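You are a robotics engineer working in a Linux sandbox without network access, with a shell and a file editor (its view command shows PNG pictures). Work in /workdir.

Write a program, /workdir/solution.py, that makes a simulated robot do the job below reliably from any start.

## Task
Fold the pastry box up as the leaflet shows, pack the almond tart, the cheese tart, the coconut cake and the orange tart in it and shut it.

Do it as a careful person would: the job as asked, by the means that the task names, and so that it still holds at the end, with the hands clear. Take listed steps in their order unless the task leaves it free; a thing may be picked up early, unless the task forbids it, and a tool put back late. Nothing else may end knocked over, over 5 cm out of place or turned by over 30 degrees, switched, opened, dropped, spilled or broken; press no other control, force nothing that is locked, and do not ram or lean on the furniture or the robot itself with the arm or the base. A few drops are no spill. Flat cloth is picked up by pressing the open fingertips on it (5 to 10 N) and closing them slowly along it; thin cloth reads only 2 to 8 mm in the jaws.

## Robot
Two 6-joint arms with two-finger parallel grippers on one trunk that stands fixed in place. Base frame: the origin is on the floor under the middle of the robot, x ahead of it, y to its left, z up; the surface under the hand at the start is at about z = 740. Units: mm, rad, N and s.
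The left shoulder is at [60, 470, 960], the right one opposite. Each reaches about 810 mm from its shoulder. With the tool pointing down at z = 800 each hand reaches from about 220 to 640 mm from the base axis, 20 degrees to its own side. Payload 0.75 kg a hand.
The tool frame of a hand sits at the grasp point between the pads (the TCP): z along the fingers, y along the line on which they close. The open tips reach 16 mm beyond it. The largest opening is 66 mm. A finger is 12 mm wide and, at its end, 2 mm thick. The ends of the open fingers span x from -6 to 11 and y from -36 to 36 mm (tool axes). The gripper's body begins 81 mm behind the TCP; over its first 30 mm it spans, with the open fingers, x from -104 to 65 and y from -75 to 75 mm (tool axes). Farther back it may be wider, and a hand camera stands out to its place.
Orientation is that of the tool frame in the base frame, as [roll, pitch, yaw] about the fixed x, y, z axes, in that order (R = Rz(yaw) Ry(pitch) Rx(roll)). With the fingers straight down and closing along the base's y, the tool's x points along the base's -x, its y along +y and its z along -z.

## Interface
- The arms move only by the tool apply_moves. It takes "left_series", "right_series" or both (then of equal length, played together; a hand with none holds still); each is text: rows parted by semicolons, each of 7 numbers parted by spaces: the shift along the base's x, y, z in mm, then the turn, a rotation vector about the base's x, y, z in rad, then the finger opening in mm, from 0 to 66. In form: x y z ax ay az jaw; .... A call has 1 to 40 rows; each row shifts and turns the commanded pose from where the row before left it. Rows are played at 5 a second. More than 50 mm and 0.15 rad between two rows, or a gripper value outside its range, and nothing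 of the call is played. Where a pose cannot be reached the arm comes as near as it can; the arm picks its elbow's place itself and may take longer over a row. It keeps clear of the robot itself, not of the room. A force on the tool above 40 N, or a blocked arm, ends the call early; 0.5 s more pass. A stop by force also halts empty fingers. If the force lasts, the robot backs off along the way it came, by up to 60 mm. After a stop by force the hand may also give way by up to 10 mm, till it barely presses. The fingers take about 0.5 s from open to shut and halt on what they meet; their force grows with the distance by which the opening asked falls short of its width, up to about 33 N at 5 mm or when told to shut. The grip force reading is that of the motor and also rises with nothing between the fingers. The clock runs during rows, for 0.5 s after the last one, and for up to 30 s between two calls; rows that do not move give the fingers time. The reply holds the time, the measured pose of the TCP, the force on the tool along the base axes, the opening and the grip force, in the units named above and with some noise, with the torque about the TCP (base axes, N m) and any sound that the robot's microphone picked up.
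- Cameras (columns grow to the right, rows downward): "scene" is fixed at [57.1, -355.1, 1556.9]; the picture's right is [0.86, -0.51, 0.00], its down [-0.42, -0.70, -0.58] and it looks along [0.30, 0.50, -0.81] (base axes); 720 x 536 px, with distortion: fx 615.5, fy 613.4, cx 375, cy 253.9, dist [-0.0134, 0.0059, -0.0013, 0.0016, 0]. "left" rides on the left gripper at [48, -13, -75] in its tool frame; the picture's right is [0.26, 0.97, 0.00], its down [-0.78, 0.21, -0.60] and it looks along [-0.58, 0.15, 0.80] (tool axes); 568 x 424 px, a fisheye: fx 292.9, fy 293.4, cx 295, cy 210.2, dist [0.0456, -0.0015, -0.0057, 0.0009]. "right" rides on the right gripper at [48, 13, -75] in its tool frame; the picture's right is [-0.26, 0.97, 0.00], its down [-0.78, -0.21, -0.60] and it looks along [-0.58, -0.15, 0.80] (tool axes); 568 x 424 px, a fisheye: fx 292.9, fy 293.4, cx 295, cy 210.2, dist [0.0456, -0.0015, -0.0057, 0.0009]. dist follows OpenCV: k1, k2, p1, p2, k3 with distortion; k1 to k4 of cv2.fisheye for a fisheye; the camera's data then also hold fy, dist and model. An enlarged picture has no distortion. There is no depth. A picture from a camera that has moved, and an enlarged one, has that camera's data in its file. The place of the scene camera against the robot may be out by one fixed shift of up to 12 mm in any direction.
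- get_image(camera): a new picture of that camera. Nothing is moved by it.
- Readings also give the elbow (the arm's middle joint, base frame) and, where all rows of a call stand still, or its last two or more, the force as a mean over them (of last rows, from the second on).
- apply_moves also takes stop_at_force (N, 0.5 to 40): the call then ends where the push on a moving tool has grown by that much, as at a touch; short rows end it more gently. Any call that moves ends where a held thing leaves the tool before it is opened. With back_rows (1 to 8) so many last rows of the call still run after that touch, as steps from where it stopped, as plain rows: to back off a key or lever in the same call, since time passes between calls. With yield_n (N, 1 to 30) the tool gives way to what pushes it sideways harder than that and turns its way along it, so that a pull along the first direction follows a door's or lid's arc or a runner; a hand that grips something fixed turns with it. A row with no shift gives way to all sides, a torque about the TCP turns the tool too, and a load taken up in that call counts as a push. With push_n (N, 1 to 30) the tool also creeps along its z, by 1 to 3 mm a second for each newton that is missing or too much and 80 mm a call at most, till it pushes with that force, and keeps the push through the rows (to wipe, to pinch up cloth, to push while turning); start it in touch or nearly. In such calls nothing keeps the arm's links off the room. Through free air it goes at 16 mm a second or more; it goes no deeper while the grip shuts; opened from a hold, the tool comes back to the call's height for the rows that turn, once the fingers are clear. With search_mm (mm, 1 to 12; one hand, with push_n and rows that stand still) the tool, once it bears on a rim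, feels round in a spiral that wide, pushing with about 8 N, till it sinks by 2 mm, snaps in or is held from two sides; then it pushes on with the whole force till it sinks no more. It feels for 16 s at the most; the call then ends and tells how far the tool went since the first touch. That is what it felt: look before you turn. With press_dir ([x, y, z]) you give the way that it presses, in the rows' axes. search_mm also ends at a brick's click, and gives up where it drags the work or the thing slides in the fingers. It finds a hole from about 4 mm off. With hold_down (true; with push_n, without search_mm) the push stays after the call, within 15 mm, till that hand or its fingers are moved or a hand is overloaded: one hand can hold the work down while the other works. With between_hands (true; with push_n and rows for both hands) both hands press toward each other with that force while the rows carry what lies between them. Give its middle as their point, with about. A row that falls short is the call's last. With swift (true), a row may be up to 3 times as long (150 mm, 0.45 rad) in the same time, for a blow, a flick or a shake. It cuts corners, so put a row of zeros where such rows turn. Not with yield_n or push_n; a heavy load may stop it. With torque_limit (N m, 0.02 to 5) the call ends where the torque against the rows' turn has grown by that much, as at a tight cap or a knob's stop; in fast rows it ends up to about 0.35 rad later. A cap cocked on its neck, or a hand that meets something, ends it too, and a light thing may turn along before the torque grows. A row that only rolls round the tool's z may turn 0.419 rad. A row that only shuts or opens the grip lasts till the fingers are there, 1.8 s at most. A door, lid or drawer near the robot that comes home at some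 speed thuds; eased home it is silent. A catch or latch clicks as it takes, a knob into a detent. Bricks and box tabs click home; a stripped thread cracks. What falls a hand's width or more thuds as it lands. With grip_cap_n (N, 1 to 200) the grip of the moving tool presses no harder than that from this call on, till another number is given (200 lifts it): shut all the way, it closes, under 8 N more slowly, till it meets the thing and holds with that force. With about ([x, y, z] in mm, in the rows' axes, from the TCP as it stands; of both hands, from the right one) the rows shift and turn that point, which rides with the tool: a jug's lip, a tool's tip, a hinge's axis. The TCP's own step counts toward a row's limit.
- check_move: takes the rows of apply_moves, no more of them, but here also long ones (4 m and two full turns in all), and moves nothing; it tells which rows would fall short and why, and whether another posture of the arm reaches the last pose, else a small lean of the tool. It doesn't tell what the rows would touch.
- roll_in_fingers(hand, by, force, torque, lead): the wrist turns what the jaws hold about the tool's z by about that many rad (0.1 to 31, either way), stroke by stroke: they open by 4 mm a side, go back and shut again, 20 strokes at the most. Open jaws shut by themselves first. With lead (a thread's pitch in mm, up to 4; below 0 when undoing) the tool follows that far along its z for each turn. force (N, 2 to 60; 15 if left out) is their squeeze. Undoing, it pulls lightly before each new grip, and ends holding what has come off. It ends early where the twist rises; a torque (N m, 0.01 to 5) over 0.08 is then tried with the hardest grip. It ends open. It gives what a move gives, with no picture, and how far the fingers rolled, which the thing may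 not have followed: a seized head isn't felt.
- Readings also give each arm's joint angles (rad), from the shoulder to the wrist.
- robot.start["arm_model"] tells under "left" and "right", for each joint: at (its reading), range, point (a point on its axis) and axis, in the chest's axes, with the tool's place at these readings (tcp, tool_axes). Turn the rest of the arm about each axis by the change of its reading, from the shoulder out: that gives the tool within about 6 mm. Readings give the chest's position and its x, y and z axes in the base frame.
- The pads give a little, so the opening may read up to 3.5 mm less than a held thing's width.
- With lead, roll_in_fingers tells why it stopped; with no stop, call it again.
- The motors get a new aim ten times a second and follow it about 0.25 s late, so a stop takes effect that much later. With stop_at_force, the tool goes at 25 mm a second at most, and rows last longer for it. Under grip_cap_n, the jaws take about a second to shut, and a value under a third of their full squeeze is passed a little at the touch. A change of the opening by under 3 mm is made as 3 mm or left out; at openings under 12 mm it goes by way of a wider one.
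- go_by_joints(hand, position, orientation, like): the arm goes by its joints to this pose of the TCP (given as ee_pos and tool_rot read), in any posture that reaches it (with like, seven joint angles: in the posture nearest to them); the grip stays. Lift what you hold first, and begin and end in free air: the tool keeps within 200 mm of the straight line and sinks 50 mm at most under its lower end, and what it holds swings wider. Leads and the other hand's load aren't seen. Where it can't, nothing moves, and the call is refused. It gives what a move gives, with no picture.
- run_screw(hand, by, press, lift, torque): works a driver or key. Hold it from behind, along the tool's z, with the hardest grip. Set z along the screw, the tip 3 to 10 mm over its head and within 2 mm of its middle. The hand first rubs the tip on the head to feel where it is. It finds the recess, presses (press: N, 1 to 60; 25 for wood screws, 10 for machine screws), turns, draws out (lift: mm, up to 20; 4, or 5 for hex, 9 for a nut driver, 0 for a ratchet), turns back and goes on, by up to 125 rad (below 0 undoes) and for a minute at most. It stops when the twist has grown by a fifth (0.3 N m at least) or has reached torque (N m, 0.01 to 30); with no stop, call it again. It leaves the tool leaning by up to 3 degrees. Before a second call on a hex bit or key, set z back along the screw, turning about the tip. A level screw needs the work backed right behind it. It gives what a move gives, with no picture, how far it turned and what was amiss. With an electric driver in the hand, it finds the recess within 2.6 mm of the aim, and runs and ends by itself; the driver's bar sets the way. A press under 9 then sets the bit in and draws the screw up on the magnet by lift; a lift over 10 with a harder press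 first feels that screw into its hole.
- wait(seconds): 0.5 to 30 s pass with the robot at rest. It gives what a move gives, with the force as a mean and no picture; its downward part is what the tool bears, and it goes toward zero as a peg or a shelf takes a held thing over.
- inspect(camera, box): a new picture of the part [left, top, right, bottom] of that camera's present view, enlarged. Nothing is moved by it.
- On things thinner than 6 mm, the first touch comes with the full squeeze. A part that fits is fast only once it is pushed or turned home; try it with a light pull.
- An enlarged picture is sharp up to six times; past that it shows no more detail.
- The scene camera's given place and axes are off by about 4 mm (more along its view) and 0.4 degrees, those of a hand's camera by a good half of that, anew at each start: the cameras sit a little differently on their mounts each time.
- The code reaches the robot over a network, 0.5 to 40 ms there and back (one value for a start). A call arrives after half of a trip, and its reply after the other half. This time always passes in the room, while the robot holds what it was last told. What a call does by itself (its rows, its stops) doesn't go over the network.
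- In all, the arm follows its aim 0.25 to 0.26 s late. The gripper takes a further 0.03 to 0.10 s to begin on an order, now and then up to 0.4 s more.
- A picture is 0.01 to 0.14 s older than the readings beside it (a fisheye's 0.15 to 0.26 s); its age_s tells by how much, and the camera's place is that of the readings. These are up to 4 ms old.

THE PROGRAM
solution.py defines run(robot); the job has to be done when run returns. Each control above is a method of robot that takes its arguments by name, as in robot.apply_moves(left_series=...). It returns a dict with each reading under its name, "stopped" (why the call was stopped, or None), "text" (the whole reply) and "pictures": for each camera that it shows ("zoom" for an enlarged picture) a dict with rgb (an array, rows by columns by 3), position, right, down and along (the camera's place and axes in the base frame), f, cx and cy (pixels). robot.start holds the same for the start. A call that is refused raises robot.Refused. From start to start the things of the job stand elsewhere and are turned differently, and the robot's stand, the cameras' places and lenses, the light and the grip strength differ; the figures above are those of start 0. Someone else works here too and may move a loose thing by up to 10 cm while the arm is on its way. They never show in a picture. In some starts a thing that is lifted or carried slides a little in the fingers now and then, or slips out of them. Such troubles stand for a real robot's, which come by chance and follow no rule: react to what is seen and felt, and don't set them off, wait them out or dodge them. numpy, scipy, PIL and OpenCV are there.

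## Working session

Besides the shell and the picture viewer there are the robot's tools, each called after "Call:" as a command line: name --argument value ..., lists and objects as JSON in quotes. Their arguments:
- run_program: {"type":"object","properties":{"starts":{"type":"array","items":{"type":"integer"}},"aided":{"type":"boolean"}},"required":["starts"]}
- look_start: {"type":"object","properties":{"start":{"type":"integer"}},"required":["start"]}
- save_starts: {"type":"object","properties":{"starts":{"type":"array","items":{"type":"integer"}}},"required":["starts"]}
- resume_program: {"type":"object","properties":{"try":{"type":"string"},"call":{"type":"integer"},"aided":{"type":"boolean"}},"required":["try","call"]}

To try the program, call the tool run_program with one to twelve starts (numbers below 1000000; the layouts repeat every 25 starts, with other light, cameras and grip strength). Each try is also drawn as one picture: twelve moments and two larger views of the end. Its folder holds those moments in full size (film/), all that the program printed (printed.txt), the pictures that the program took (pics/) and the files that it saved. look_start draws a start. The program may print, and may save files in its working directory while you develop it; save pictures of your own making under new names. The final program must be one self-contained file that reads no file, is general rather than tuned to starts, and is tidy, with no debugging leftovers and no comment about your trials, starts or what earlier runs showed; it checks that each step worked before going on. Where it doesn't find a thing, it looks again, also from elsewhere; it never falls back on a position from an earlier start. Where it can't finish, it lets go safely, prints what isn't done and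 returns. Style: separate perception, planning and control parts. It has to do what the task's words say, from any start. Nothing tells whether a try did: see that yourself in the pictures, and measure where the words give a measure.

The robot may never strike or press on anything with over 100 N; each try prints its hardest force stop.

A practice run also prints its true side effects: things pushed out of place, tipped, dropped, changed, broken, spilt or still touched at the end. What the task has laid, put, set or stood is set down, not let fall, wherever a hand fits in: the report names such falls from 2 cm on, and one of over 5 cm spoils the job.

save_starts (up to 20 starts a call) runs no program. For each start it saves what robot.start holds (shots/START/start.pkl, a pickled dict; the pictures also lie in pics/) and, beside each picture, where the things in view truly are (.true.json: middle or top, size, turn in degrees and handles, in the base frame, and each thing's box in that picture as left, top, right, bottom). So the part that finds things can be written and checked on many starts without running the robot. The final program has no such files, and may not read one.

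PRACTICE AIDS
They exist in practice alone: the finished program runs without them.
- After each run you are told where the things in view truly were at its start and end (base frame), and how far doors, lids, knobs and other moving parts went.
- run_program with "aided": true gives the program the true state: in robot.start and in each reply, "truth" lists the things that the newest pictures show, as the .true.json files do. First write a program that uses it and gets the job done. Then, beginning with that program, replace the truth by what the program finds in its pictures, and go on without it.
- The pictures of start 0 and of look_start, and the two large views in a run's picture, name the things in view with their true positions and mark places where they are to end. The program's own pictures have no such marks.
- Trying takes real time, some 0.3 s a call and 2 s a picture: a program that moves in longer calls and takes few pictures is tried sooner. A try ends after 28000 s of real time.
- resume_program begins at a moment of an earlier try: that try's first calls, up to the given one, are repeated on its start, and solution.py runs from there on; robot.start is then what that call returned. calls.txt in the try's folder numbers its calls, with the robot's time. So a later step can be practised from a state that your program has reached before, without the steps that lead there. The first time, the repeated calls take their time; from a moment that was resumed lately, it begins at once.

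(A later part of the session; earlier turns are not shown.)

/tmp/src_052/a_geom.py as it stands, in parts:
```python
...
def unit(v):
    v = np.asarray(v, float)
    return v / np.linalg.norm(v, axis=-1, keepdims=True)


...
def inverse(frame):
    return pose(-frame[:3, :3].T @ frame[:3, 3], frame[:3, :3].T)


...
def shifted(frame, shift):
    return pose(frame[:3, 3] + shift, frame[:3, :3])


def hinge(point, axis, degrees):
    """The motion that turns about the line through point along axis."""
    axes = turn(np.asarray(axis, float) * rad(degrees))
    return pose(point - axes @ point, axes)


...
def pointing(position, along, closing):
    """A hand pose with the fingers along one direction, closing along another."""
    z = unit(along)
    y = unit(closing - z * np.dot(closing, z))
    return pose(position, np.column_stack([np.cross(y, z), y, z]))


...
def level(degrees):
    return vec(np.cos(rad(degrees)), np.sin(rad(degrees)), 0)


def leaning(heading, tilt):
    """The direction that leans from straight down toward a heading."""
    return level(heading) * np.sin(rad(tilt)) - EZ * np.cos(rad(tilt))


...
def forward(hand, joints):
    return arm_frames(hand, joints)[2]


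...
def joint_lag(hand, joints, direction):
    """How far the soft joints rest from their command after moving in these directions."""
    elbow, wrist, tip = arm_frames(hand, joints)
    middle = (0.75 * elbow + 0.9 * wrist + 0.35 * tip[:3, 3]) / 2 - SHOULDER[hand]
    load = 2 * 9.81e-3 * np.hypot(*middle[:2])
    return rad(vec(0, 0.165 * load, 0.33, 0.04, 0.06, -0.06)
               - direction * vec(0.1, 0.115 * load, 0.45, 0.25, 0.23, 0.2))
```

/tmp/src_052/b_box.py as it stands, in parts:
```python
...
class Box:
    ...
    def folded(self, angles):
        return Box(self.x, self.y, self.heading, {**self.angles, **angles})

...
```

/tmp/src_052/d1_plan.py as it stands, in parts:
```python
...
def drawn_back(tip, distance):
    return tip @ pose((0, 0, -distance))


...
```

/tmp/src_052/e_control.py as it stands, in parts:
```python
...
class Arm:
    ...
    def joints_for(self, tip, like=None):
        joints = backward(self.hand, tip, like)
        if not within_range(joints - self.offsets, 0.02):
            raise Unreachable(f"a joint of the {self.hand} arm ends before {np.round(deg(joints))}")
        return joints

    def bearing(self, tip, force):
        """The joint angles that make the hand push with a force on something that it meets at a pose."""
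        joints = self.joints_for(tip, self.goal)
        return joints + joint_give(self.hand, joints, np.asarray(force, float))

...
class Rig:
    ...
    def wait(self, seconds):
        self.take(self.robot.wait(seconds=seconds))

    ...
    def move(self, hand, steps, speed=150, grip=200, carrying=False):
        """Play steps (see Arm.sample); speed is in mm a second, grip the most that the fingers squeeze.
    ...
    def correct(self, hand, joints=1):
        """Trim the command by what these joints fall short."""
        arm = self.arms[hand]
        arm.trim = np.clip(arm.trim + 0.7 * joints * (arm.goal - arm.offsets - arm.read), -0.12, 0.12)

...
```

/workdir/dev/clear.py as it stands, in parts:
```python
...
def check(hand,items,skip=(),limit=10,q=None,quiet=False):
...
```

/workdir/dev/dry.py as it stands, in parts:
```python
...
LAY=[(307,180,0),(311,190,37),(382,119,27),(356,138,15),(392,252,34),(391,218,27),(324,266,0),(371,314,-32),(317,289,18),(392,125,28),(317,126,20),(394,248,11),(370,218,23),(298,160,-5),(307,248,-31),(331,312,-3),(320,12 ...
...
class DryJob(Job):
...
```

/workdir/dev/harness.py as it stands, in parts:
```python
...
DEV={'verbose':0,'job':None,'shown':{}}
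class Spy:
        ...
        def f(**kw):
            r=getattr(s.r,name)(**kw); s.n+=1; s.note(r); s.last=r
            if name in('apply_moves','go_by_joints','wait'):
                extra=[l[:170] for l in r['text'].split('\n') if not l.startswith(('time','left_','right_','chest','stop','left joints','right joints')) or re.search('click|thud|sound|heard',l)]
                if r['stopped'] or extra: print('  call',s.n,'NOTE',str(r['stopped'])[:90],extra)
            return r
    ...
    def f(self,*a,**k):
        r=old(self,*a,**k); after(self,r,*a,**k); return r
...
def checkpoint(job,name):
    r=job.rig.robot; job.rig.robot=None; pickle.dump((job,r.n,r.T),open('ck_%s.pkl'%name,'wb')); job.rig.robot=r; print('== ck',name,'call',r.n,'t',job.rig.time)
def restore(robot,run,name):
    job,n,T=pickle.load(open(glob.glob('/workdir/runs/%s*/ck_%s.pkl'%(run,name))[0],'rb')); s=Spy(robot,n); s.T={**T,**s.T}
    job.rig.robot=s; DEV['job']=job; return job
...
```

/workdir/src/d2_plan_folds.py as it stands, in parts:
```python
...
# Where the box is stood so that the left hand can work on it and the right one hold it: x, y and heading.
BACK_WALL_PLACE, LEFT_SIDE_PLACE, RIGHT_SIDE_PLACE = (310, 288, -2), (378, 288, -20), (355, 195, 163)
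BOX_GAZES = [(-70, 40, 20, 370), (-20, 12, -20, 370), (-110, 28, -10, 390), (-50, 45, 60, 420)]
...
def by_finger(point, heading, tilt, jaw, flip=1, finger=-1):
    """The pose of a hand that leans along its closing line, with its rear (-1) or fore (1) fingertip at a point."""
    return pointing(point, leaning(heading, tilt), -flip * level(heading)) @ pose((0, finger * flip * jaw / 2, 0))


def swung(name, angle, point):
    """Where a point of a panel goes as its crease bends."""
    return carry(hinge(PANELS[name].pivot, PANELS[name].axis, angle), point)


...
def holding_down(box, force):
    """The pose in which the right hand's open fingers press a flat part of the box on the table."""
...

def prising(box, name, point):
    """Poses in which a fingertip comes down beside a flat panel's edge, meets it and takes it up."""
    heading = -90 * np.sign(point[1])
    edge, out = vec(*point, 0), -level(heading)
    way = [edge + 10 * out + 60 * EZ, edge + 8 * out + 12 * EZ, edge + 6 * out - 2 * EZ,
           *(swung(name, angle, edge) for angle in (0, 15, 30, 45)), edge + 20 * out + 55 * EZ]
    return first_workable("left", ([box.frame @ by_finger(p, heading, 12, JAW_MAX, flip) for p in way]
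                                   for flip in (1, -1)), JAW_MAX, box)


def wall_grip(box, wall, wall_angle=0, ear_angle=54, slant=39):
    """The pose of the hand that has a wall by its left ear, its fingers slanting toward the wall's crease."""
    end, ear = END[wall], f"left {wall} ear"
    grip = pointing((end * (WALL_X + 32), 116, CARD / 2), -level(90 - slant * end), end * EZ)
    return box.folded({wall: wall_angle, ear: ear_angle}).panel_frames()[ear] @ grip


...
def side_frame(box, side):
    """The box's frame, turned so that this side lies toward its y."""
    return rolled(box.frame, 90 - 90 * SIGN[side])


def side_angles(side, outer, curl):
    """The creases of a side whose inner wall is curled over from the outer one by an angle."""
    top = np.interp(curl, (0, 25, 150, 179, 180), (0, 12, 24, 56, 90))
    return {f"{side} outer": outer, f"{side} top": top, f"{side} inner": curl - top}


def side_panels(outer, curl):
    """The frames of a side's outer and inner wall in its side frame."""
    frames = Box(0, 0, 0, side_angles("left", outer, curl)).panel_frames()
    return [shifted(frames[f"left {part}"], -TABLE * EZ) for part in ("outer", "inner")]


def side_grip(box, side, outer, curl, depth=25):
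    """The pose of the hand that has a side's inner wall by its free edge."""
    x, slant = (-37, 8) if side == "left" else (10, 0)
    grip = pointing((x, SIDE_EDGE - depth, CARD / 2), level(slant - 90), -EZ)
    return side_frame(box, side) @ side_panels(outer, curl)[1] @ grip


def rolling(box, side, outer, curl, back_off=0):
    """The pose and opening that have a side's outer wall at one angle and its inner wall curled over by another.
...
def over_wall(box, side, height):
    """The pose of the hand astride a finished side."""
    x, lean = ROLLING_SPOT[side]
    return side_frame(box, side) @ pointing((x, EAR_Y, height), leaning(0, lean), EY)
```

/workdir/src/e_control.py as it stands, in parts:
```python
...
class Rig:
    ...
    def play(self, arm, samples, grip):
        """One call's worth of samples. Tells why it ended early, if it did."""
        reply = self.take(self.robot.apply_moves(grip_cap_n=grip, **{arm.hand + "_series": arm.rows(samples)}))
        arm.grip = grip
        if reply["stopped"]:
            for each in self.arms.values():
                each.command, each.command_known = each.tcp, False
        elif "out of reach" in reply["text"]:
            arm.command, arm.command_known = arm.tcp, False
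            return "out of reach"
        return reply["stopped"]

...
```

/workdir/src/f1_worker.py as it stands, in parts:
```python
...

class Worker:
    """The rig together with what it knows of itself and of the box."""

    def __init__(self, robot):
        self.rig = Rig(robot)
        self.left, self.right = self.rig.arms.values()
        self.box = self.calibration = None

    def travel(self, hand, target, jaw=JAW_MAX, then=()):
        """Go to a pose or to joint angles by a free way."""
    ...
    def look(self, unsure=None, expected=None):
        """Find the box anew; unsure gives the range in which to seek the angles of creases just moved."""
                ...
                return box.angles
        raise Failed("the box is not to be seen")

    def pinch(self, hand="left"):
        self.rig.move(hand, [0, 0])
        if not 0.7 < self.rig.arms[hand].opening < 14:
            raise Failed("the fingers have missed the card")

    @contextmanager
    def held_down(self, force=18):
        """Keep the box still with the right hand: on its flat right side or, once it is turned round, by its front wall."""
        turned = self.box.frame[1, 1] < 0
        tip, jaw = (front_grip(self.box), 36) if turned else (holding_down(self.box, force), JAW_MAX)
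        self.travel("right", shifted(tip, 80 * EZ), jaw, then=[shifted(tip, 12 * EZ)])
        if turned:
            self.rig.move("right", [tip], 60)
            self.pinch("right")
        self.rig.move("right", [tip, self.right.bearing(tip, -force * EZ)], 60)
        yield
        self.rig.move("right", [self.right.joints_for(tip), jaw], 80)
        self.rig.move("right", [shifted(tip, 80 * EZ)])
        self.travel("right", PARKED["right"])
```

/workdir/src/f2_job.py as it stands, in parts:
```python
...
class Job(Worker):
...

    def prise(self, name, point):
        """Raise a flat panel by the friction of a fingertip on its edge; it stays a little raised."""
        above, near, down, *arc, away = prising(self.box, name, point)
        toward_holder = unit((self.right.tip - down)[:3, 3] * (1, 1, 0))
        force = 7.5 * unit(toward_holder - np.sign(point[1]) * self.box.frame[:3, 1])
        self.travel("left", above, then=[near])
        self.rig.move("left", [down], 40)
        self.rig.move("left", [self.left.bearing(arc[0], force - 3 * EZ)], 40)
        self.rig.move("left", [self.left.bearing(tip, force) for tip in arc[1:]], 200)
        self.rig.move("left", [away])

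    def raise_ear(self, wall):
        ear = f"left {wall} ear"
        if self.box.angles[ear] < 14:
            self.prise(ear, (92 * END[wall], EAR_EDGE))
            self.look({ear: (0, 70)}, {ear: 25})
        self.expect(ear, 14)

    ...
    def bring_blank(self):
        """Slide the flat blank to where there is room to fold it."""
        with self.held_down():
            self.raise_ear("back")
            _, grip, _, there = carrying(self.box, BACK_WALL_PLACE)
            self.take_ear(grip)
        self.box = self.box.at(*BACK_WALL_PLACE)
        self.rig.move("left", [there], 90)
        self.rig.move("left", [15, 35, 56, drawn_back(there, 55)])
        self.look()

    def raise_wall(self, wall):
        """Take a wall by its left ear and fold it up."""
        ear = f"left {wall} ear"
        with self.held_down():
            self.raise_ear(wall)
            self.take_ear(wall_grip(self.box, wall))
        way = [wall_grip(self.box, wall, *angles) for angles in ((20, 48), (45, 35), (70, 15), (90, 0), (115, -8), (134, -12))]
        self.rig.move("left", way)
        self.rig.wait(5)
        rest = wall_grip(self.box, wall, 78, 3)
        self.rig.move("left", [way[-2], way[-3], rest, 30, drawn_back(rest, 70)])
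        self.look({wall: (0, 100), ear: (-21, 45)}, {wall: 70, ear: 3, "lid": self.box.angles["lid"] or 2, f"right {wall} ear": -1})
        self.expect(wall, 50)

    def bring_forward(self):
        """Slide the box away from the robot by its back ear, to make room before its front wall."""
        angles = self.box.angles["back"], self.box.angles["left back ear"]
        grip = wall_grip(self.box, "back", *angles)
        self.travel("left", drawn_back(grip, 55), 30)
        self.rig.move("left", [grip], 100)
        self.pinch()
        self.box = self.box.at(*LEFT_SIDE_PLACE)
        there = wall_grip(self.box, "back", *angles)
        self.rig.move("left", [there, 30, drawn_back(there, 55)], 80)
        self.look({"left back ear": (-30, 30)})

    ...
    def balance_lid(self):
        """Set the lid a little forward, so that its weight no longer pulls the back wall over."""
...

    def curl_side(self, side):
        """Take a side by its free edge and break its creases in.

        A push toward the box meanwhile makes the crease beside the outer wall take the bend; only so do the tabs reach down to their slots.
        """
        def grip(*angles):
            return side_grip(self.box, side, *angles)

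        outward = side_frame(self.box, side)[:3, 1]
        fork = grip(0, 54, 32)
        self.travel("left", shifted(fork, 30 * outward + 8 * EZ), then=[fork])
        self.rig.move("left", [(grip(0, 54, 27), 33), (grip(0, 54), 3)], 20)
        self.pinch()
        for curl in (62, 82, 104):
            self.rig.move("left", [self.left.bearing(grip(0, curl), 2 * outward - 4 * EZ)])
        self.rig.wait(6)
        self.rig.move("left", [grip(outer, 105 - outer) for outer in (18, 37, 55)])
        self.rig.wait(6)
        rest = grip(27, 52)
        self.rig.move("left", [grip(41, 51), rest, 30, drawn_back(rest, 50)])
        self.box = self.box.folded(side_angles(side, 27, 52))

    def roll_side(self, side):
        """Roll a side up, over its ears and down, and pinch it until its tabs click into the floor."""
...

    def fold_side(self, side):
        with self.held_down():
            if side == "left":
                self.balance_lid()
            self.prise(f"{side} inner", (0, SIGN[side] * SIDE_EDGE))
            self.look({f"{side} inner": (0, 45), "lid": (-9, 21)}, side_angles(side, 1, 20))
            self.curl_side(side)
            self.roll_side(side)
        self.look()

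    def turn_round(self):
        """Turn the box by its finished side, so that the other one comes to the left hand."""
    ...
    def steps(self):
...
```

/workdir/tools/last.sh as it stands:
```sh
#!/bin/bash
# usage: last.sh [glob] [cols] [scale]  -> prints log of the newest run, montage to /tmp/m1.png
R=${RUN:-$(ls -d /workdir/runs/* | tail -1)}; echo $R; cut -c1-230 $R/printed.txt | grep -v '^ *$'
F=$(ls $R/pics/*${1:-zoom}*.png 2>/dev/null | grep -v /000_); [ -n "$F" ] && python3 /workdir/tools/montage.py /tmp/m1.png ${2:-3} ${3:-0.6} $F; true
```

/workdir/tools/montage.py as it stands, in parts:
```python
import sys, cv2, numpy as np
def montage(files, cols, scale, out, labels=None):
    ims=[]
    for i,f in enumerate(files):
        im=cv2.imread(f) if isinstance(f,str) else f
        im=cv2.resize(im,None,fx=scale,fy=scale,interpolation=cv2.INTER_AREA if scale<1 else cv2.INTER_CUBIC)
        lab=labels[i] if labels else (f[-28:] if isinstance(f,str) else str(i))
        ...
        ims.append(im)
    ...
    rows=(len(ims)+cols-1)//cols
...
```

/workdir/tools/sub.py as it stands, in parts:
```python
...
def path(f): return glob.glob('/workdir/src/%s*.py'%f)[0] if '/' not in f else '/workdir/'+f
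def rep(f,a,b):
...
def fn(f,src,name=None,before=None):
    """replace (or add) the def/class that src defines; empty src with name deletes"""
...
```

```bash
cd /workdir
for r in 041 042 047 048 049; do echo == $r; grep -v '^ *$' runs/${r}_start3/printed.txt | cut -c1-150 | sed 's/F=.*RB=[-0-9.]* //' | head -14; done
```

```text
== 041
  237 l [-36 96 66] e[-2 3 0] F12 j66.0 box=(369,278,742,-19,0) Lo=75.6 Lt=12.8 Li=58.7 Rw=-1.
  238 l [-35 72 56] e[-1 -0 1] F11 j53.5 Lo=90.3 Lt=17.1 Li=74.8
  239 l [-35 79 39] e[-1 -1 2] F7 j33.1 Lo=89.0 Lt=21.2 Li=116.5
  240 l [-34 88 26] e[0 -2 3] F10 j11.1 Lo=90.5 Lt=49.7 Li=124.8
  241 l [-34 90 25] e[0 -0 2] F5 j8.2 Lt=56.1 Li=123.0
  242 wait l [-34 90 25] e[0 -0 2] F6 j8.1 Lt=58.4 Li=121.1
  243 l [-47 81 92] e[-1 -9 -1] F16 j27.0 box=(367,274,777,-19,12) Lt=44.0 Li=125.8 Ro=-3.1 Rt=6.3 Ri=8.6
  245 r [-0 -194 86] e[1 -0 2] F8 j66.0 box=(367,284,761,-20,8) LF=87.9 Lo=77.4 Lt=30.5 Li=91.5 Rt=2.0 Ri=1.7
  252 LOOK 0.58 [362.1 267.7 -18.7] [363. 271. -19.] Lo=93(52) Lt=75(28) Li=105(70) Ro=0
== ck d call 252 t 497.3
== 042
  241 l [-33 89 27] e[1 -1 4] F10 j10.0 box=(369,278,741,-19,0) Lo=90.5 Lt=53.5 Li=122.9 Rw=-1
  242 l [-34 89 25] e[0 -1 3] F14 j9.8 Lt=55.9
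  243 l [-34 89 22] e[0 -1 3] F12 j9.3 Lt=57.9 Li=120.8
  244 l [-33 90 22] e[1 -0 5] F18 j8.4 Lt=59.9
  245 l [-33 90 22] e[1 -0 7] F21 j8.4 Li=119.3
  246 l [-33 90 20] e[1 -0 7] F21 j8.7 
  247 l [-32 90 17] e[2 -0 6] F22 j8.7 
  248 l [-32 90 14] e[2 -0 6] F23 j9.0 
  249 l [-31 90 15] e[3 -0 6] F21 j8.5 
  250 wait l [-32 90 14] e[2 -0 6] F22 j8.5 Lt=61.2
== ck c call 250 t 491.1
  251 l [-36 88 8] e[-2 -2 0] F3 j34.8 Lo=89.3 Lt=52.0 Li=113.2
== 047
  234 l [-27 80 14] e[-2 0 2] F7 j31.3 box=(369,277,742,-19,0) Lo=90.3 Lt=98.7 Li=58.8 Rw=-1.4
== ck c call 234 t 477.2
  235 l [-28 89 17] e[-3 -0 1] F7 j8.4 Lt=70.8 Li=109.3
  236 wait l [-28 89 18] e[-3 -1 2] F5 j8.2 
  237 l [-27 89 15] e[-2 -1 5] F24 j8.4 Lt=72.9 Li=107.2
== ck d call 237 t 481.1
  238 l [-31 90 10] e[-6 -0 -1] F5 j50.2 Lt=79.0 Li=100.2
== 048
  235 l [-27 89 17] e[-2 -1 2] F7 j8.5 box=(368,277,742,-19,0) Lo=89.9 Lt=71.0 Li=109.1 Rw=-1.
['stopped', 'text', 'time', 'left_ee_pos', 'left_tool_rot', 'left_contact_force', 'left_mean force', 'left_ft_torque', 'left_opening', 'left_finger_fo
left_ee_pos: [370.3, 368.6, 775.6]
left_tool_rot ... 2.967]
chest position: [-0.1, -0.1, 960.0]
chest axes: [[1.0, 0.0, 0.0003], [0.0, 1.0, 0.0001], [-0.0003, -0.0001, 1.0]]
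  236 l [-44 93 81] e[-3 3 -1] F10 j35.1 Lt=69.6
  237 l [-23 90 76] e[-3 2 2] F9 j0.0 
  238 l [-19 88 74] e[1 1 0] F9 j0.0 
  239 l [-20 88 66] e[11 0 10] F23 j0.0 
  240 wait l [-21 87 66] e[10 -0 10] F22 j0.0 
  242 l [-21 87 112] e[-1 -0 -2] F8 j0.0 
  244 r [-1 -196 85] e[-1 -1 2] F9 j66.0 
  251 LOOK 0.77 [365.3 274.8 -18.7] [368. 276. -19.] F=86 B=88(86) lid=1(6) LF=87(90) RF=-23(-26) LB=91 RB=-14(-12) Lo=90 Lt=84(70) Li=95(109) 0.4s
== 049
  call 235 NOTE None ["left joints allow a turn about the tool's z of: [3.142, -2.967]"]
  235 l [-28 89 17] e[-3 -0 1] F5 j8.4 box=(368,277,743,-19,0) Lo=89.9 Lt=70.8 Li=109.3 Rw=-1.
  call 236 NOTE None ["left joints allow a turn about the tool's z of: [3.142, -2.967]", 'heard: click, click']
  236 l [-27 89 15] e[-2 -0 2] F11 j9.2 Lt=80.2 Li=100.1
  call 237 NOTE None ["left joints allow a turn about the tool's z of: [3.142, -2.967]"]
  237 l [-29 89 9] e[-4 -1 -0] F8 j9.3 box=(368,277,741,-19,0) F=87.9
  call 238 NOTE None ["left joints allow a turn about the tool's z of: [3.142, -2.967]"]
  238 l [-29 89 7] e[-4 -1 0] F10 j9.3 
  call 239 NOTE None ["left joints allow a turn about the tool's z of: [3.142, -2.967]"]
  239 l [-45 92 80] e[-3 2 -1] F11 j34.9 Li=98.4
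  call 240 NOTE None ["left joints allow a turn about the tool's z of: [3.142, -2.967]"]
  240 l [-20 88 77] e[0 1 3] F8 j0.0 
  call 241 NOTE None ["left joints allow a turn about the tool's z of: [3.142, -2.967]"]
  241 l [-19 87 75] e[1 0 1] F9 j0.0 
```

```bash
cd /workdir
cat > /tmp/e.py <<'E'
from sub import *
rep('d2','np.interp(curl, (0, 25, 150, 179, 180), (0, 12, 24, 56, 90))','np.interp(curl, (0, 170, 180), (0, 76, 90))')
rep('d2','else (10, 0)','else (22, 0)')
fn('f2','''
    def curl_side(self, side):
        """Take a side by its free edge and break its three creases in.

        Of the two that lie close together, a pull makes the inner one give and a push the other.
        Only if they then share the fold do the tabs both clear the floor and reach their slots.
        """
        def grip(*angles):
            return side_grip(self.box, side, *angles)

        outward = side_frame(self.box, side)[:3, 1]
        fork = grip(0, 54, 32)
        self.travel("left", shifted(fork, 30 * outward + 8 * EZ), then=[fork])
        self.rig.move("left", [(grip(0, 54, 27), 33), (grip(0, 54), 3)], 20)
        self.pinch()
        for outer, curl, pull, down in ((0, 70, 2, 4), (0, 98, 3, 4), (10, 96, -3, 0), (10, 104, -7, 0), (10, 105, -7, 0),
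                                        (28, 84, -4, 0), (48, 66, -1, 0)):
            self.rig.move("left", [self.left.bearing(grip(outer, curl), pull * outward - down * EZ)])
        self.rig.wait(4)
        rest = grip(24, 68)
        self.rig.move("left", [rest, 30, drawn_back(rest, 50)])
        self.box = self.box.folded(side_angles(side, 24, 68))
''')
E
tools/py /tmp/e.py
cat > solution.py <<'E'
import sys; sys.path.insert(0,'/workdir/dev')
from harness import *
@guarded
def run(robot):
    self=job=restore(robot,'054','a'); rig=job.rig; DEV['verbose']=1; side='right'
    def T(): t=rig.robot.T; print('      ',t['Ro']['now'],t['Rt']['now'],t['Ri']['now'],'tabY %.1f'%(93.2+61.1*np.cos(rad(t['Ro']['now']))+6.7*np.cos(rad(t['Ro']['now']+t['Rt']['now']))+62.5*np.cos(rad(t['Ro']['now']+t['Rt']['now']+t['Ri']['now']))))
    self.curl_side(side)
    first, jaw = rolling(self.box, side, 22, 64, 14)
    self.travel("left", shifted(first, 35 * side_frame(self.box, side)[:3, 1]), jaw, then=[first])
    for part in (((34,72),(47, 78), (60, 84), (74, 90)), ((85, 100), (88, 110)), ((88, 125), (88, 140)), ((89, 155),(89,162))):
        self.rig.move("left", [rolling(self.box, side, *angles) for angles in part], 60)
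        self.rig.correct("left", SIDEWAYS_JOINTS)
    height=self.left.tip[2, 3] - TABLE
    checkpoint(job,'b')
    P=over_wall(self.box, side, height)
    self.rig.move("left", [(shifted(P,2*EZ), 0), 0, 0], 30); T()
    checkpoint(job,'c')
    for drop, grip in ((1, 5), (4, 3), (7, 3)):
        self.rig.move("left", [over_wall(self.box, side, height - drop), 0], 20, grip); T()
    rig.move('left',[12,12]); T(); rig.move('left',[16,16]); T()
    checkpoint(job,'d')
E
```

```text
(no output)
```

Call:
resume_program --try "054_start3" --call 306 --aided true

```text
start 3: the program ran to its end; ended at 670 s after 23 calls; force stops 0; side effects: pastry box front is still touched; pastry box right inner is still touched; picture: runs/055_start3/film.png
truly, at the start (base frame, mm): pastry box middle [356.0, 138.0, 741.0], turned -75.0 degrees; almond tart middle [341.0, -297.0, 755.0], turned 82.0 degrees; pastry box inside top [360.0, 139.0, 743.0], turned -75.0 degrees; cheese tart middle [430.0, -310.0, 755.0], turned 122.0 degrees; coconut cake middle [355.0, -198.0, 755.0], turned 162.0 degrees; orange tart middle [444.0, -211.0, 755.0], turned -158.0 degrees; small baking tray middle [392.0, -254.0, 745.0], turned -8.0 degrees; red staff t-shirt middle [438.0, -487.0, 784.0], its own corners (two of the hem, then the upper outer ends) [[429.0, -393.0, 744.0], [457.0, -497.0, 742.0], [308.0, -406.0, 752.0], [497.0, -417.0, 741.0]], the middle of its top edge [405.0, -598.0, 745.0], 12% lying open; pastry box right front ear middle [293.0, -3.0, 741.0], turned to -0.0 degrees (shut 90.0, open 0.0); pastry box front wall middle [262.0, 113.0, 741.0], turned to 0.0 degrees (shut 90.0, open 0.0); pastry box right outer wall middle [387.0, 18.0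, 741.0], turned to 0.0 degrees (shut 90.0, open 0.0); pastry box right wall top middle [396.0, -15.0, 741.0], turned to 0.0 degrees (shut 90.0, open 0.0); pastry box right inner wall middle [404.0, -47.0, 741.0], turned to 0.0 degrees (shut 90.0, open 0.0); pastry box right back ear middle [479.0, 46.0, 741.0], turned to 0.0 degrees (shut 90.0, open 0.0); pastry box left front ear middle [233.0, 229.0, 741.0], turned to -0.0 degrees (shut 90.0, open 0.0); pastry box back wall middle [450.0, 162.0, 741.0], turned to -0.0 degrees (shut 90.0, open 0.0)
truly, at the end (base frame, mm): pastry box middle [362.0, 189.0, 742.0], turned 75.0 degrees; almond tart middle [341.0, -297.0, 755.0], turned 82.0 degrees; pastry box inside top [359.0, 190.0, 743.0], turned 75.0 degrees; cheese tart middle [430.0, -310.0, 755.0], turned 122.0 degrees; orange tart middle [444.0, -211.0, 755.0], turned -158.0 degrees; pastry box right outer wall middle [386.0, 279.0, 772.0], turned to 90.5 degrees (shut 90.0, open 0.0); pastry box right inner wall middle [384.0, 272.0, 776.0], turned to 122.4 degrees (shut 90.0, open 0.0); pastry box right wall top middle [385.0, 276.0, 805.0], turned to 55.1 degrees (shut 90.0, open 0.0); pastry box right back ear middle [349.0, 285.0, 771.0], turned to 90.1 degrees (shut 90.0, open 0.0); pastry box front wall middle [426.0, 172.0, 772.0], turned to 91.3 degrees (shut 90.0, open 0.0); pastry box left wall top middle [340.0, 102.0, 802.0], turned to 93.6 degrees (shut 90.0, open 0.0); pastry box left inner wall middle [341.0, 105.0, 772.0], turned to 85.8 degrees (shut 90.0, open 0.0); pastry box left outer wall middle [339.0, 99.0, 772.0], turned to 89.6 degrees (shut 90.0, open 0.0); pastry box back wall middle [298.0, 206.0, 772.0], turned to 89.1 degrees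 (shut 90.0, open 0.0); pastry box right lid wing middle [327.0, 307.0, 869.0], turned to -1.3 degrees (shut 90.0, open 0.0); pastry box lid middle [301.0, 205.0, 867.0], turned to 4.3 degrees (shut 90.0, open 0.0)
truly, parts that move: pastry box right front ear turns from 90 (shut) to 0 (open) degrees: -0 at the start, -25.7 to 148.1 on the way, 90.1 at the end; pastry box front wall turns from 90 (shut) to 0 (open) degrees: 0 at the start, 0 to 91.3 on the way, 91.3 at the end; pastry box right outer wall turns from 90 (shut) to 0 (open) degrees: 0 at the start, 0 to 90.6 on the way, 90.5 at the end; pastry box right wall top turns from 90 (shut) to 0 (open) degrees: 0 at the start, -0.2 to 56.4 on the way, 55.1 at the end; pastry box right inner wall turns from 90 (shut) to 0 (open) degrees: 0 at the start, -0.1 to 137.1 on the way, 122.4 at the end; pastry box right back ear turns from 90 (shut) to 0 (open) degrees: 0 at the start, -11.9 to 143.6 on the way, 90.1 at the end; pastry box left front ear turns from 90 (shut) to 0 (open) degrees: -0 at the start, -0 to 89.6 on the way, 89.6 at the end; pastry box back wall turns from 90 (shut) to 0 (open) degrees: -0 at the start, -0 to 89.1 on the way, 89.1 at the end
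```

```bash
cd /workdir; tools/last.sh '' 3 0.7
```

```text
/workdir/runs/055_start3
  308 l [-19 -180 30] e[3 0 -1] F4 j4.0 box=(363,192,742,164,0) F=91.2 B=88.9 lid=4.3 LF=89.6 RF=88.2 LB=89.6 RB=85.3 Lo=89.5 Lt=93.6 Li=85.8 Ro=7.6 Rt=7.7 Ri=30.8 Rw=-1.4
  309 l [-20 -181 31] e[2 -0 -0] F8 j4.0 
  310 l [-16 -173 33] e[2 12 1] F15 j3.0 Ro=4.6 Rt=12.6 Ri=47.3
  311 l [-19 -159 38] e[2 12 1] F10 j2.9 Ro=6.1 Ri=73.8
  312 l [-18 -148 50] e[1 -17 1] F9 j2.1 Ro=17.5 Ri=75.9
  313 l [-16 -139 46] e[-2 -35 2] F21 j3.1 box=(363,189,742,165,0) Rt=15.1 Ri=86.9
  314 l [-16 -139 46] e[-3 -36 3] F21 j3.1 
  315 l [-16 -131 65] e[1 -17 0] F10 j2.9 Ro=33.8 Rt=10.9 Ri=71.8
  316 l [-17 -119 82] e[4 -3 -2] F9 j1.9 RB=86.5 Ro=52.7 Rt=6.4 Ri=54.3
  317 wait l [-18 -117 83] e[3 -1 -1] F8 j1.9 Ro=54.8 Ri=52.2
  318 l [-17 -150 115] e[5 0 -1] F8 j30.0 Ro=27.6 Rt=3.0 Ri=43.6
  320 l [-8 -88 59] e[0 -2 -1] F11 j56.2 RB=88.2 Ro=72.1 Rt=10.4 Ri=80.6
  321 l [-8 -71 51] e[0 2 3] F4 j50.4 RF=89.6 RB=89.5 Ro=88.6 Rt=11.7 Ri=94.1
  322 l [-7 -75 31] e[1 1 1] F7 j40.6 Ri=126.7
  323 l [-7 -78 18] e[1 4 3] F9 j26.2 Ro=90.5 Rt=19.6 Ri=137.1
== ck b call 323 t 663.1
  324 l [-4 -85 19] e[4 5 -1] F20 j10.7 Rt=49.5 Ri=126.5
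       90.6 49.5 126.5 tabY 83.7
== ck c call 324 t 664.5
  325 l [-5 -85 18] e[3 5 1] F6 j10.8 Rt=53.2 Ri=123.5
       90.5 53.2 123.5 tabY 84.2
  326 l [-5 -86 14] e[3 4 0] F8 j10.8 Rt=55.4 Ri=122.3
       90.5 55.4 122.3 tabY 85.2
  327 l [-5 -87 12] e[3 3 1] F8 j10.5 
       90.5 56.4 121.9 tabY 85.7
  328 l [-5 -87 11] e[3 3 -0] F6 j12.9 
       90.5 54.5 122.9 tabY 84.9
  329 l [-5 -89 10] e[3 1 -1] F6 j16.5 
       90.5 55.1 122.4 tabY 85.0
== ck d call 329 t 669.7
```

```bash
cd /workdir
cat > /tmp/e.py <<'E'
from sub import *
rep('d2','def prising(box, name, point):','def prising(box, name, point, angle):')
rep('d2','swung(name, angle, edge) for angle in (0, 15, 30, 45)), edge + 20 * out + 55 * EZ]','swung(name, part, edge) for part in np.linspace(0, angle, 4)), edge + 20 * out + (10 + angle) * EZ]')
rep('f2','def prise(self, name, point):','def prise(self, name, point, angle):')
rep('f2','prising(self.box, name, point)','prising(self.box, name, point, angle)')
rep('f2','EAR_EDGE))\n','EAR_EDGE), 45)\n')
fn('d2','''
def side_grip(box, side, outer, curl):
    """The pose of the hand that has a side's inner wall by its free edge."""
    x, slant = (-37, 8) if side == "left" else (22, 0)
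    grip = pointing((x, SIDE_EDGE - 29, CARD / 2), level(slant - 90), -EZ)
    return side_frame(box, side) @ side_panels(outer, curl)[1] @ grip
''')
fn('d2','''
def under_side(box, side, depth, height):
    """The pose of the open hand whose lower fingertip is this deep under a side's free edge."""
    return side_frame(box, side) @ by_finger((-37 if side == "left" else 22, SIDE_EDGE - depth, height), -90, 36, JAW_MAX)
''',before='side_grip')
fn('f2','''
    def curl_side(self, side):
        """Take a side by its free edge and break its three creases in.

        Of the two that lie close together, a push makes the first give and a pull the second.
        Only if they then share the fold do the tabs both clear the floor and reach their slots.
        """
        def grip(*angles):
            return side_grip(self.box, side, *angles)

        def under(*place):
            return under_side(self.box, side, *place)

        outward = side_frame(self.box, side)[:3, 1]
        self.travel("left", under(-14, 30), then=[under(-10, 10)])
        self.rig.move("left", [under(-8, -1)], 40)
        self.rig.move("left", [self.left.bearing(under(6, 0), -2 * outward - 2 * EZ)], 40)
        self.rig.move("left", [grip(8, 46)], 40)
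        self.rig.move("left", [50, 35, 20, 10, 3])
        self.pinch()
        for outer, curl, pull in ((10, 46, -6), (10, 64, -6), (10, 84, -6), (6, 88, 4), (6, 102, 5), (25, 84, 0), (50, 60, 0)):
            self.rig.move("left", [self.left.bearing(grip(outer, curl), pull * outward)])
        self.rig.wait(4)
        rest = grip(25, 60)
        self.rig.move("left", [rest, 30, drawn_back(rest, 50)])
        self.box = self.box.folded(side_angles(side, 25, 60))
''')
rep('e','''                each.command, each.command_known = each.tcp, False
        elif''','''                each.command, each.command_known = each.tcp, False
            sag = 0.45 * joint_lag(arm.hand, arm.goal, 0)
            arm.command = forward(arm.hand, arm.read - sag) @ inverse(TCP_TO_TIP)
        elif''')
E
tools/py /tmp/e.py
cat > solution.py <<'E'
import sys; sys.path.insert(0,'/workdir/dev')
from harness import *
@guarded
def run(robot):
    self=job=restore(robot,'054',11); rig=job.rig; DEV['verbose']=1; side='right'
    def T(): t=rig.robot.T; print('      ',t['Ro']['now'],t['Rt']['now'],t['Ri']['now'],'tabY %.1f'%(93.2+61.1*np.cos(rad(t['Ro']['now']))+6.7*np.cos(rad(t['Ro']['now']+t['Rt']['now']))+62.5*np.cos(rad(t['Ro']['now']+t['Rt']['now']+t['Ri']['now']))))
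    h=self.held_down(); h.__enter__()
    self.prise(f"{side} inner", (0, SIGN[side] * SIDE_EDGE),22)
    self.look()
    checkpoint(job,'a')
    self.curl_side(side)
    first, jaw = rolling(self.box, side, 22, 56, 14)
    self.travel("left", shifted(first, 35 * side_frame(self.box, side)[:3, 1]), jaw, then=[first])
    for part in (((34,68),(47, 76), (60, 84), (74, 90)), ((85, 100), (88, 110)), ((88, 125), (88, 140)), ((89, 155),(89,162))):
        self.rig.move("left", [rolling(self.box, side, *angles) for angles in part], 60)
        self.rig.correct("left", SIDEWAYS_JOINTS)
    height=self.left.tip[2, 3] - TABLE
    checkpoint(job,'b')
    P=over_wall(self.box, side, height)
    self.rig.move("left", [(shifted(P,2*EZ), 0), 0, 0], 30); T()
    checkpoint(job,'c')
    for drop, grip in ((1, 5), (4, 3), (7, 3)):
        self.rig.move("left", [over_wall(self.box, side, height - drop), 0], 20, grip); T()
    rig.move('left',[12,12]); T(); rig.move('left',[16,16]); T()
    checkpoint(job,'d')
E
tools/py - <<'E'
from clear import *
b=Box(355,195,163)
print(under_side(b,'right',6,0).round(2)[:3],'\n',side_grip(b,'right',8,46).round(2)[:3])
E
```

```text
[[ -1.    0.2  -0.2 430.7]
 [  0.3   0.8  -0.6 367.5]
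 [  0.   -0.6  -0.8 759.4]] 
 [[ -1.    0.2  -0.2 427.8]
 [  0.3   0.8  -0.6 357.9]
 [ -0.   -0.6  -0.8 777.2]]
```

Call:
resume_program --try "054_start3" --call 291 --aided true

```text
start 3: the program ran to its end; ended at 637 s after 21 calls; force stops 0; side effects: pastry box front is still touched; picture: runs/056_start3/film.png
truly, at the start (base frame, mm): pastry box middle [356.0, 138.0, 741.0], turned -75.0 degrees; almond tart middle [341.0, -297.0, 755.0], turned 82.0 degrees; pastry box inside top [360.0, 139.0, 743.0], turned -75.0 degrees; cheese tart middle [430.0, -310.0, 755.0], turned 122.0 degrees; coconut cake middle [355.0, -198.0, 755.0], turned 162.0 degrees; orange tart middle [444.0, -211.0, 755.0], turned -158.0 degrees; small baking tray middle [392.0, -254.0, 745.0], turned -8.0 degrees; red staff t-shirt middle [438.0, -487.0, 784.0], its own corners (two of the hem, then the upper outer ends) [[429.0, -393.0, 744.0], [457.0, -497.0, 742.0], [308.0, -406.0, 752.0], [497.0, -417.0, 741.0]], the middle of its top edge [405.0, -598.0, 745.0], 12% lying open; pastry box right front ear middle [293.0, -3.0, 741.0], turned to -0.0 degrees (shut 90.0, open 0.0); pastry box front wall middle [262.0, 113.0, 741.0], turned to 0.0 degrees (shut 90.0, open 0.0); pastry box right outer wall middle [387.0, 18.0, 741.0], turned to 0.0 degrees (shut 90.0, open 0.0); pastry box right wall top middle [396.0, -15.0, 741.0], turned to 0.0 degrees (shut 90.0, open 0.0); pastry box right inner wall middle [404.0, -47.0, 741.0], turned to 0.0 degrees (shut 90.0, open 0.0); pastry box right back ear middle [479.0, 46.0, 741.0], turned to 0.0 degrees (shut 90.0, open 0.0); pastry box left front ear middle [233.0, 229.0, 741.0], turned to -0.0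 degrees (shut 90.0, open 0.0); pastry box back wall middle [450.0, 162.0, 741.0], turned to -0.0 degrees (shut 90.0, open 0.0)
truly, at the end (base frame, mm): pastry box middle [360.0, 191.0, 742.0], turned 75.0 degrees; almond tart middle [341.0, -297.0, 755.0], turned 82.0 degrees; pastry box inside top [357.0, 192.0, 743.0], turned 75.0 degrees; cheese tart middle [430.0, -310.0, 755.0], turned 122.0 degrees; orange tart middle [444.0, -211.0, 755.0], turned -158.0 degrees; pastry box right inner wall middle [411.0, 375.0, 743.0], turned to 1.0 degrees (shut 90.0, open 0.0); pastry box front wall middle [424.0, 174.0, 772.0], turned to 91.3 degrees (shut 90.0, open 0.0); pastry box right wall top middle [402.0, 343.0, 742.0], turned to 0.8 degrees (shut 90.0, open 0.0); pastry box left wall top middle [337.0, 104.0, 802.0], turned to 93.6 degrees (shut 90.0, open 0.0); pastry box left inner wall middle [338.0, 108.0, 772.0], turned to 85.8 degrees (shut 90.0, open 0.0); pastry box left outer wall middle [336.0, 101.0, 772.0], turned to 89.6 degrees (shut 90.0, open 0.0); pastry box right outer wall middle [393.0, 311.0, 742.0], turned to 0.2 degrees (shut 90.0, open 0.0); pastry box right front ear middle [419.0, 269.0, 770.0], turned to 88.2 degrees (shut 90.0, open 0.0); pastry box right back ear middle [349.0, 290.0, 771.0], turned to 85.3 degrees (shut 90.0, open 0.0); pastry box right lid wing middle [326.0, 309.0, 869.0], turned to -1.4 degrees (shut 90.0, open 0.0); pastry box back wall middle [296.0, 209.0, 772.0], turned to 88.9 degrees (shut 90.0, open 0.0)
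truly, parts that move: pastry box right front ear turns from 90 (shut) to 0 (open) degrees: -0 at the start, -25.7 to 148.1 on the way, 88.2 at the end; pastry box front wall turns from 90 (shut) to 0 (open) degrees: 0 at the start, 0 to 91.3 on the way, 91.3 at the end; pastry box right outer wall turns from 90 (shut) to 0 (open) degrees: 0 at the start, 0 to 0.6 on the way, 0.2 at the end; pastry box right wall top turns from 90 (shut) to 0 (open) degrees: 0 at the start, -0.3 to 11.1 on the way, 0.8 at the end; pastry box right inner wall turns from 90 (shut) to 0 (open) degrees: 0 at the start, -0.1 to 11.6 on the way, 1 at the end; pastry box right back ear turns from 90 (shut) to 0 (open) degrees: 0 at the start, -11.9 to 143.6 on the way, 85.3 at the end; pastry box left front ear turns from 90 (shut) to 0 (open) degrees: -0 at the start, -0 to 89.6 on the way, 89.6 at the end; pastry box back wall turns from 90 (shut) to 0 (open) degrees: -0 at the start, -0 to 88.9 on the way, 88.9 at the end
```

```bash
cd /workdir; tools/last.sh '' 3 0.7
```

```text
/workdir/runs/056_start3
  294 r [-67 40 45] e[1 2 -1] F7 j2.5 box=(362,200,742,163,0) F=90.6 B=88.9 lid=4.4 LF=89.6 RF=88.2 LB=89.6 RB=85.4 Lo=89.5 Lt=93.6 Li=85.7 Rw=-1.4
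  297 l [3 -195 6] e[3 -1 1] F9 j65.5 box=(360,197,742,164,0)
  298 l [2 -178 7] e[3 -26 -0] F17 j66.0 box=(360,191,742,165,0)
  299 l [1 -174 31] e[4 -27 -1] F13 j66.0 Rt=11.1 Ri=11.6
  300 l [1 -207 38] e[1 1 -1] F8 j65.7 Rt=-0.3 Ri=-0.1
  306 LOOK 0.84 [359.6 189.5 165.4] [360. 191. 165.] F=90 B=87(89) lid=7(4) LF=87(90) RF=65(88) LB=91(90) RB=86 Lo=85(90) Lt=84(94) Li=95(86) 0.3s
== ck a call 306 t 626.8
  308 l [-19 -204 18] e[3 -3 0] F7 j65.5 
  309 l [-20 -195 19] e[1 -16 0] F17 j66.0 
  310 l [-18 -180 36] e[4 -3 -1] F14 j65.7 
  311 l [-17 -179 37] e[5 -2 -0] F10 j3.8 
  312 l [-18 -179 37] e[4 -2 0] F10 j0.0 
Traceback (most recent call last):
  File "solution.py", line 11, in run
    self.curl_side(side)
  File "/workdir/src/f2_job.py", line 157, in curl_side
    self.pinch()
  File "/workdir/src/f1_worker.py", line 77, in pinch
    raise Failed("the fingers have missed the card")
harness.Failed: the fingers have missed the card
```

```bash
cd /workdir
cat > /tmp/t.py <<'E'
import sys; sys.argv=['x']
from dry import *
for place in [(378,288,-20),(375,275,-10),(372,270,-5),(365,270,0),(375,272,5)]:
    H.LEFT_SIDE_PLACE=place; print('=====',place)
    b=Box(*place).folded({'front':88,'back':88,'right front ear':-25})
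    for Y in(-72,):
      for tilt in (40,46,52):
        check('right',[((Y,tilt),b.frame@pointing((-WALL_X-1,Y,46),leaning(90,tilt),-EX),3,b)],skip=('front',))
    job=DryJob(LAY[3])
    try:
        for i,(name,step) in list(enumerate(job.steps()))[1:8]: step()
        job.curl_side('left'); job.roll_side('left'); job.turn_round()
    except Failed as e: print('FAILED',name,e,[f.name for f in traceback.extract_tb(e.__traceback__)][1:])
E
tools/py /tmp/t.py | cut -c1-160
```

```text
===== (378, 288, -20)
(-72, 40) unreachable
(-72, 46) [73 71 31 -4 32  5] LIMIT f/right front ear -1 rail/stand 7
(-72, 52) [73 67 43 -7 18  8] LIMIT f/right front ear -1 rail/stand 2
===== (375, 275, -10)
(-72, 40) [ 69  67  37  12  37 -18] LIMIT f/right front ear -1
(-72, 46) [ 69  63  48  20  25 -26]  f/right front ear -1
(-72, 52) [ 68  61  56  38  15 -44]  f/right front ear -1
   travel l [ -40   15  168   96   51 -135]  STAND -11
   take_ear l [ -21   30  164  122   57 -146]  STAND -14
   take_ear l [ -21   30  164  122   57 -146]  STAND -3
   pinch l [ -21   30  164  122   57 -146]  STAND -3
   raise_wall l [-12  41 109  37  78  77]  STAND 3
===== (372, 270, -5)
(-72, 40) [ 67  64  42  19  37 -30]  f/right front ear -1
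(-72, 46) [ 67  61  52  31  26 -41]  f/right front ear -1
(-72, 52) [ 66  59  58  53  19 -63]  f/right front ear -1
   travel l [ -38   18  175  110   54 -146]  STAND -18 NEARLIMIT
   take_ear l [ -14   34  169  136   66 -151]  STAND -22
   take_ear l [ -14   34  169  136   66 -151]  STAND -15
   pinch l [ -14   34  169  136   66 -151]  STAND -15
   raise_wall l [-12  38 116  41  74  76]  STAND -10
===== (365, 270, 0)
(-72, 40) [ 66  64  43  25  38 -39]  f/right front ear -1
(-72, 46) [ 65  61  52  38  29 -52]  f/right front ear -1
(-72, 52) [ 65  59  59  58  23 -72]  f/right front ear -1
FAILED raising the front wall a joint of the left arm ends before [ -38.   28.  181.  123.   64. -162.] ['<lambda>', 'raise_wall', 'take_ear', 'travel', 'joints
===== (375, 272, 5)
(-72, 40) [ 63  67  36  29  45 -46] LIMIT f/right front ear -1
(-72, 46) [ 62  64  46  41  36 -59]  f/right front ear -1
(-72, 52) [ 62  62  53  57  31 -75]  f/right front ear -1
FAILED raising the front wall a joint of the left arm ends before [ -15.   42.  184.  146.   87. -162.] ['<lambda>', 'raise_wall', 'take_ear', 'travel', 'joints
```

```bash
cd /workdir; cat > /tmp/e.py <<'E'
from sub import *
rep('d2','BACK_WALL_PLACE, LEFT_SIDE_PLACE, RIGHT_SIDE_PLACE = (310, 288, -2), (378, 288, -20), (355, 195, 163)',
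 'BACK_WALL_PLACE, FRONT_WALL_PLACE = (310, 288, -2), (378, 288, -20)\nLEFT_SIDE_PLACE, RIGHT_SIDE_PLACE = (370, 274, -4), (355, 195, 163)')
rep('f2','self.box = self.box.at(*LEFT_SIDE_PLACE)','self.box = self.box.at(*FRONT_WALL_PLACE)')
rep('f2','''        rest = wall_grip(self.box, wall, 78, 3)
        self.rig.move("left", [way[-2], way[-3], rest, 30, drawn_back(rest, 70)])
''','''        self.rig.move("left", [way[-2], way[-3], wall_grip(self.box, wall, 78, 3)])
        if wall == "front":
            self.box = self.box.at(*LEFT_SIDE_PLACE)
        rest = wall_grip(self.box, wall, 78, 3)
        self.rig.move("left", [rest, 30, drawn_back(rest, 70)], 100)
''')
rep('d2','def prising(box, name, point, angle):','def prising(box, name, point):')
rep('d2','swung(name, part, edge) for part in np.linspace(0, angle, 4)), edge + 20 * out + (10 + angle) * EZ]','swung(name, angle, edge) for angle in (0, 15, 30, 45)), edge + 20 * out + 55 * EZ]')
rep('f2','def prise(self, name, point, angle):','def prise(self, name, point):')
rep('f2','prising(self.box, name, point, angle)','prising(self.box, name, point)')
rep('f2','EAR_EDGE), 45)\n','EAR_EDGE))\n')
fn('d2','''
def front_grip(box, raised=0):
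    """The pose of the right hand that has the box by the near end of its front wall, and has raised that by an angle."""
    y, heading, tilt = (-72, 90, 45) if box.frame[1, 1] > 0 else (38, -90, 41)
    return box.frame @ hinge(WALL_X * EX, EY, raised) @ pointing((-WALL_X - 1, y, 46), leaning(heading, tilt), level(heading + 90))
''')
fn('f1','''
    @contextmanager
    def held_down(self, by_front=False):
        """Keep the box still with the right hand, on its flat right side or by its front wall."""
        tip, jaw = (front_grip(self.box), 36) if by_front else (holding_down(self.box, HOLDING_FORCE), JAW_MAX)
        self.travel("right", shifted(tip, 80 * EZ), jaw, then=[shifted(tip, 12 * EZ)])
        if by_front:
            self.rig.move("right", [tip], 60)
            self.pinch("right")
        self.press_down(tip)
        yield
        self.rig.move("right", [self.right.joints_for(tip), jaw], 80)
        self.rig.move("right", [shifted(tip, 80 * EZ)])
        self.travel("right", PARKED["right"])
''')
fn('f1','''
    def press_down(self, tip):
        self.rig.move("right", [tip, self.right.bearing(tip, -HOLDING_FORCE * EZ)], 60)
''',before='held_down')
rep('f1','class Worker:','HOLDING_FORCE = 18\n\n\nclass Worker:')
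rep('f2','''        with self.held_down():
            self.fold_back_ear''','''        with self.held_down(by_front=side == "right"):
            self.fold_back_ear''')
fn('f2','''
    def curl_side(self, side):
        """Take a side by its free edge, which rises as the box is tipped back, and break its three creases in.

        Of the two that lie close together, a push makes the first give and a pull the second.
        Only if they then share the fold do the tabs both clear the floor and reach their slots.
        """
        def grip(*angles):
            return side_grip(self.box, side, *angles)

        self.travel("left", under_side(self.box, side, -22, 30), then=[under_side(self.box, side, -16, 6)])
        self.rig.move("right", [self.right.joints_for(front_grip(self.box)), front_grip(self.box, 8.5)], 80)
        self.rig.move("left", [under_side(self.box, side, 4, 5), under_side(self.box, side, 16, 9)], 50)
        self.press_down(front_grip(self.box))
        self.rig.move("left", [grip(30, 22)], 60)
        self.rig.move("left", [50, 35, 20, 10, 3])
        self.pinch()
        outward = side_frame(self.box, side)[:3, 1]
        for outer, curl, pull in ((31, 24, -7), (33, 48, -7), (34, 76, -6), (22, 82, 4), (14, 98, 5), (32, 78, 0), (50, 58, 0)):
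            self.rig.move("left", [self.left.bearing(grip(outer, curl), pull * unit(outward + np.tan(rad(outer)) * EZ))])
        rest = grip(24, 56)
        self.rig.move("left", [rest, 30, drawn_back(rest, 50)])
        self.box = self.box.folded(side_angles(side, 24, 56))
''')
fn('f2','''
    def fold_side(self, side):
        with self.held_down(by_front=True):
            if side == "left":
                self.balance_lid()
            self.curl_side(side)
            self.roll_side(side)
        self.look()
''')
E
tools/py /tmp/e.py; tools/py dev/dry.py 99 3 | cut -c1-150 | grep -v ARMS
cat > solution.py <<'E'
import sys; sys.path.insert(0,'/workdir/dev')
from harness import *
@guarded
def run(robot):
    self=job=restore(robot,'054',11); rig=job.rig; DEV['verbose']=1; side='right'
    def T(): t=rig.robot.T; print('      ',t['Ro']['now'],t['Rt']['now'],t['Ri']['now'],'tabY %.1f'%(93.2+61.1*np.cos(rad(t['Ro']['now']))+6.7*np.cos(rad(t['Ro']['now']+t['Rt']['now']))+62.5*np.cos(rad(t['Ro']['now']+t['Rt']['now']+t['Ri']['now']))))
    h=self.held_down(True); h.__enter__()
    checkpoint(job,'a')
    self.curl_side(side)
    first, jaw = rolling(self.box, side, 22, 52, 14)
    self.travel("left", shifted(first, 35 * side_frame(self.box, side)[:3, 1]), jaw, then=[first])
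    for part in (((34,64),(47, 72), (60, 80), (74, 88)), ((85, 98), (88, 110)), ((88, 125), (88, 140)), ((89, 155),(89,162))):
        self.rig.move("left", [rolling(self.box, side, *angles) for angles in part], 60)
        self.rig.correct("left", SIDEWAYS_JOINTS)
    height=self.left.tip[2, 3] - TABLE
    checkpoint(job,'b')
    P=over_wall(self.box, side, height)
    self.rig.move("left", [(shifted(P,2*EZ), 0), 0, 0], 30); T()
    checkpoint(job,'c')
    for drop, grip in ((1, 5), (4, 3), (7, 3)):
        self.rig.move("left", [over_wall(self.box, side, height - drop), 0], 20, grip); T()
    rig.move('left',[12,12]); T(); rig.move('left',[16,16]); T()
    checkpoint(job,'d')
E
```

```text
layout 3
t 514.4
```

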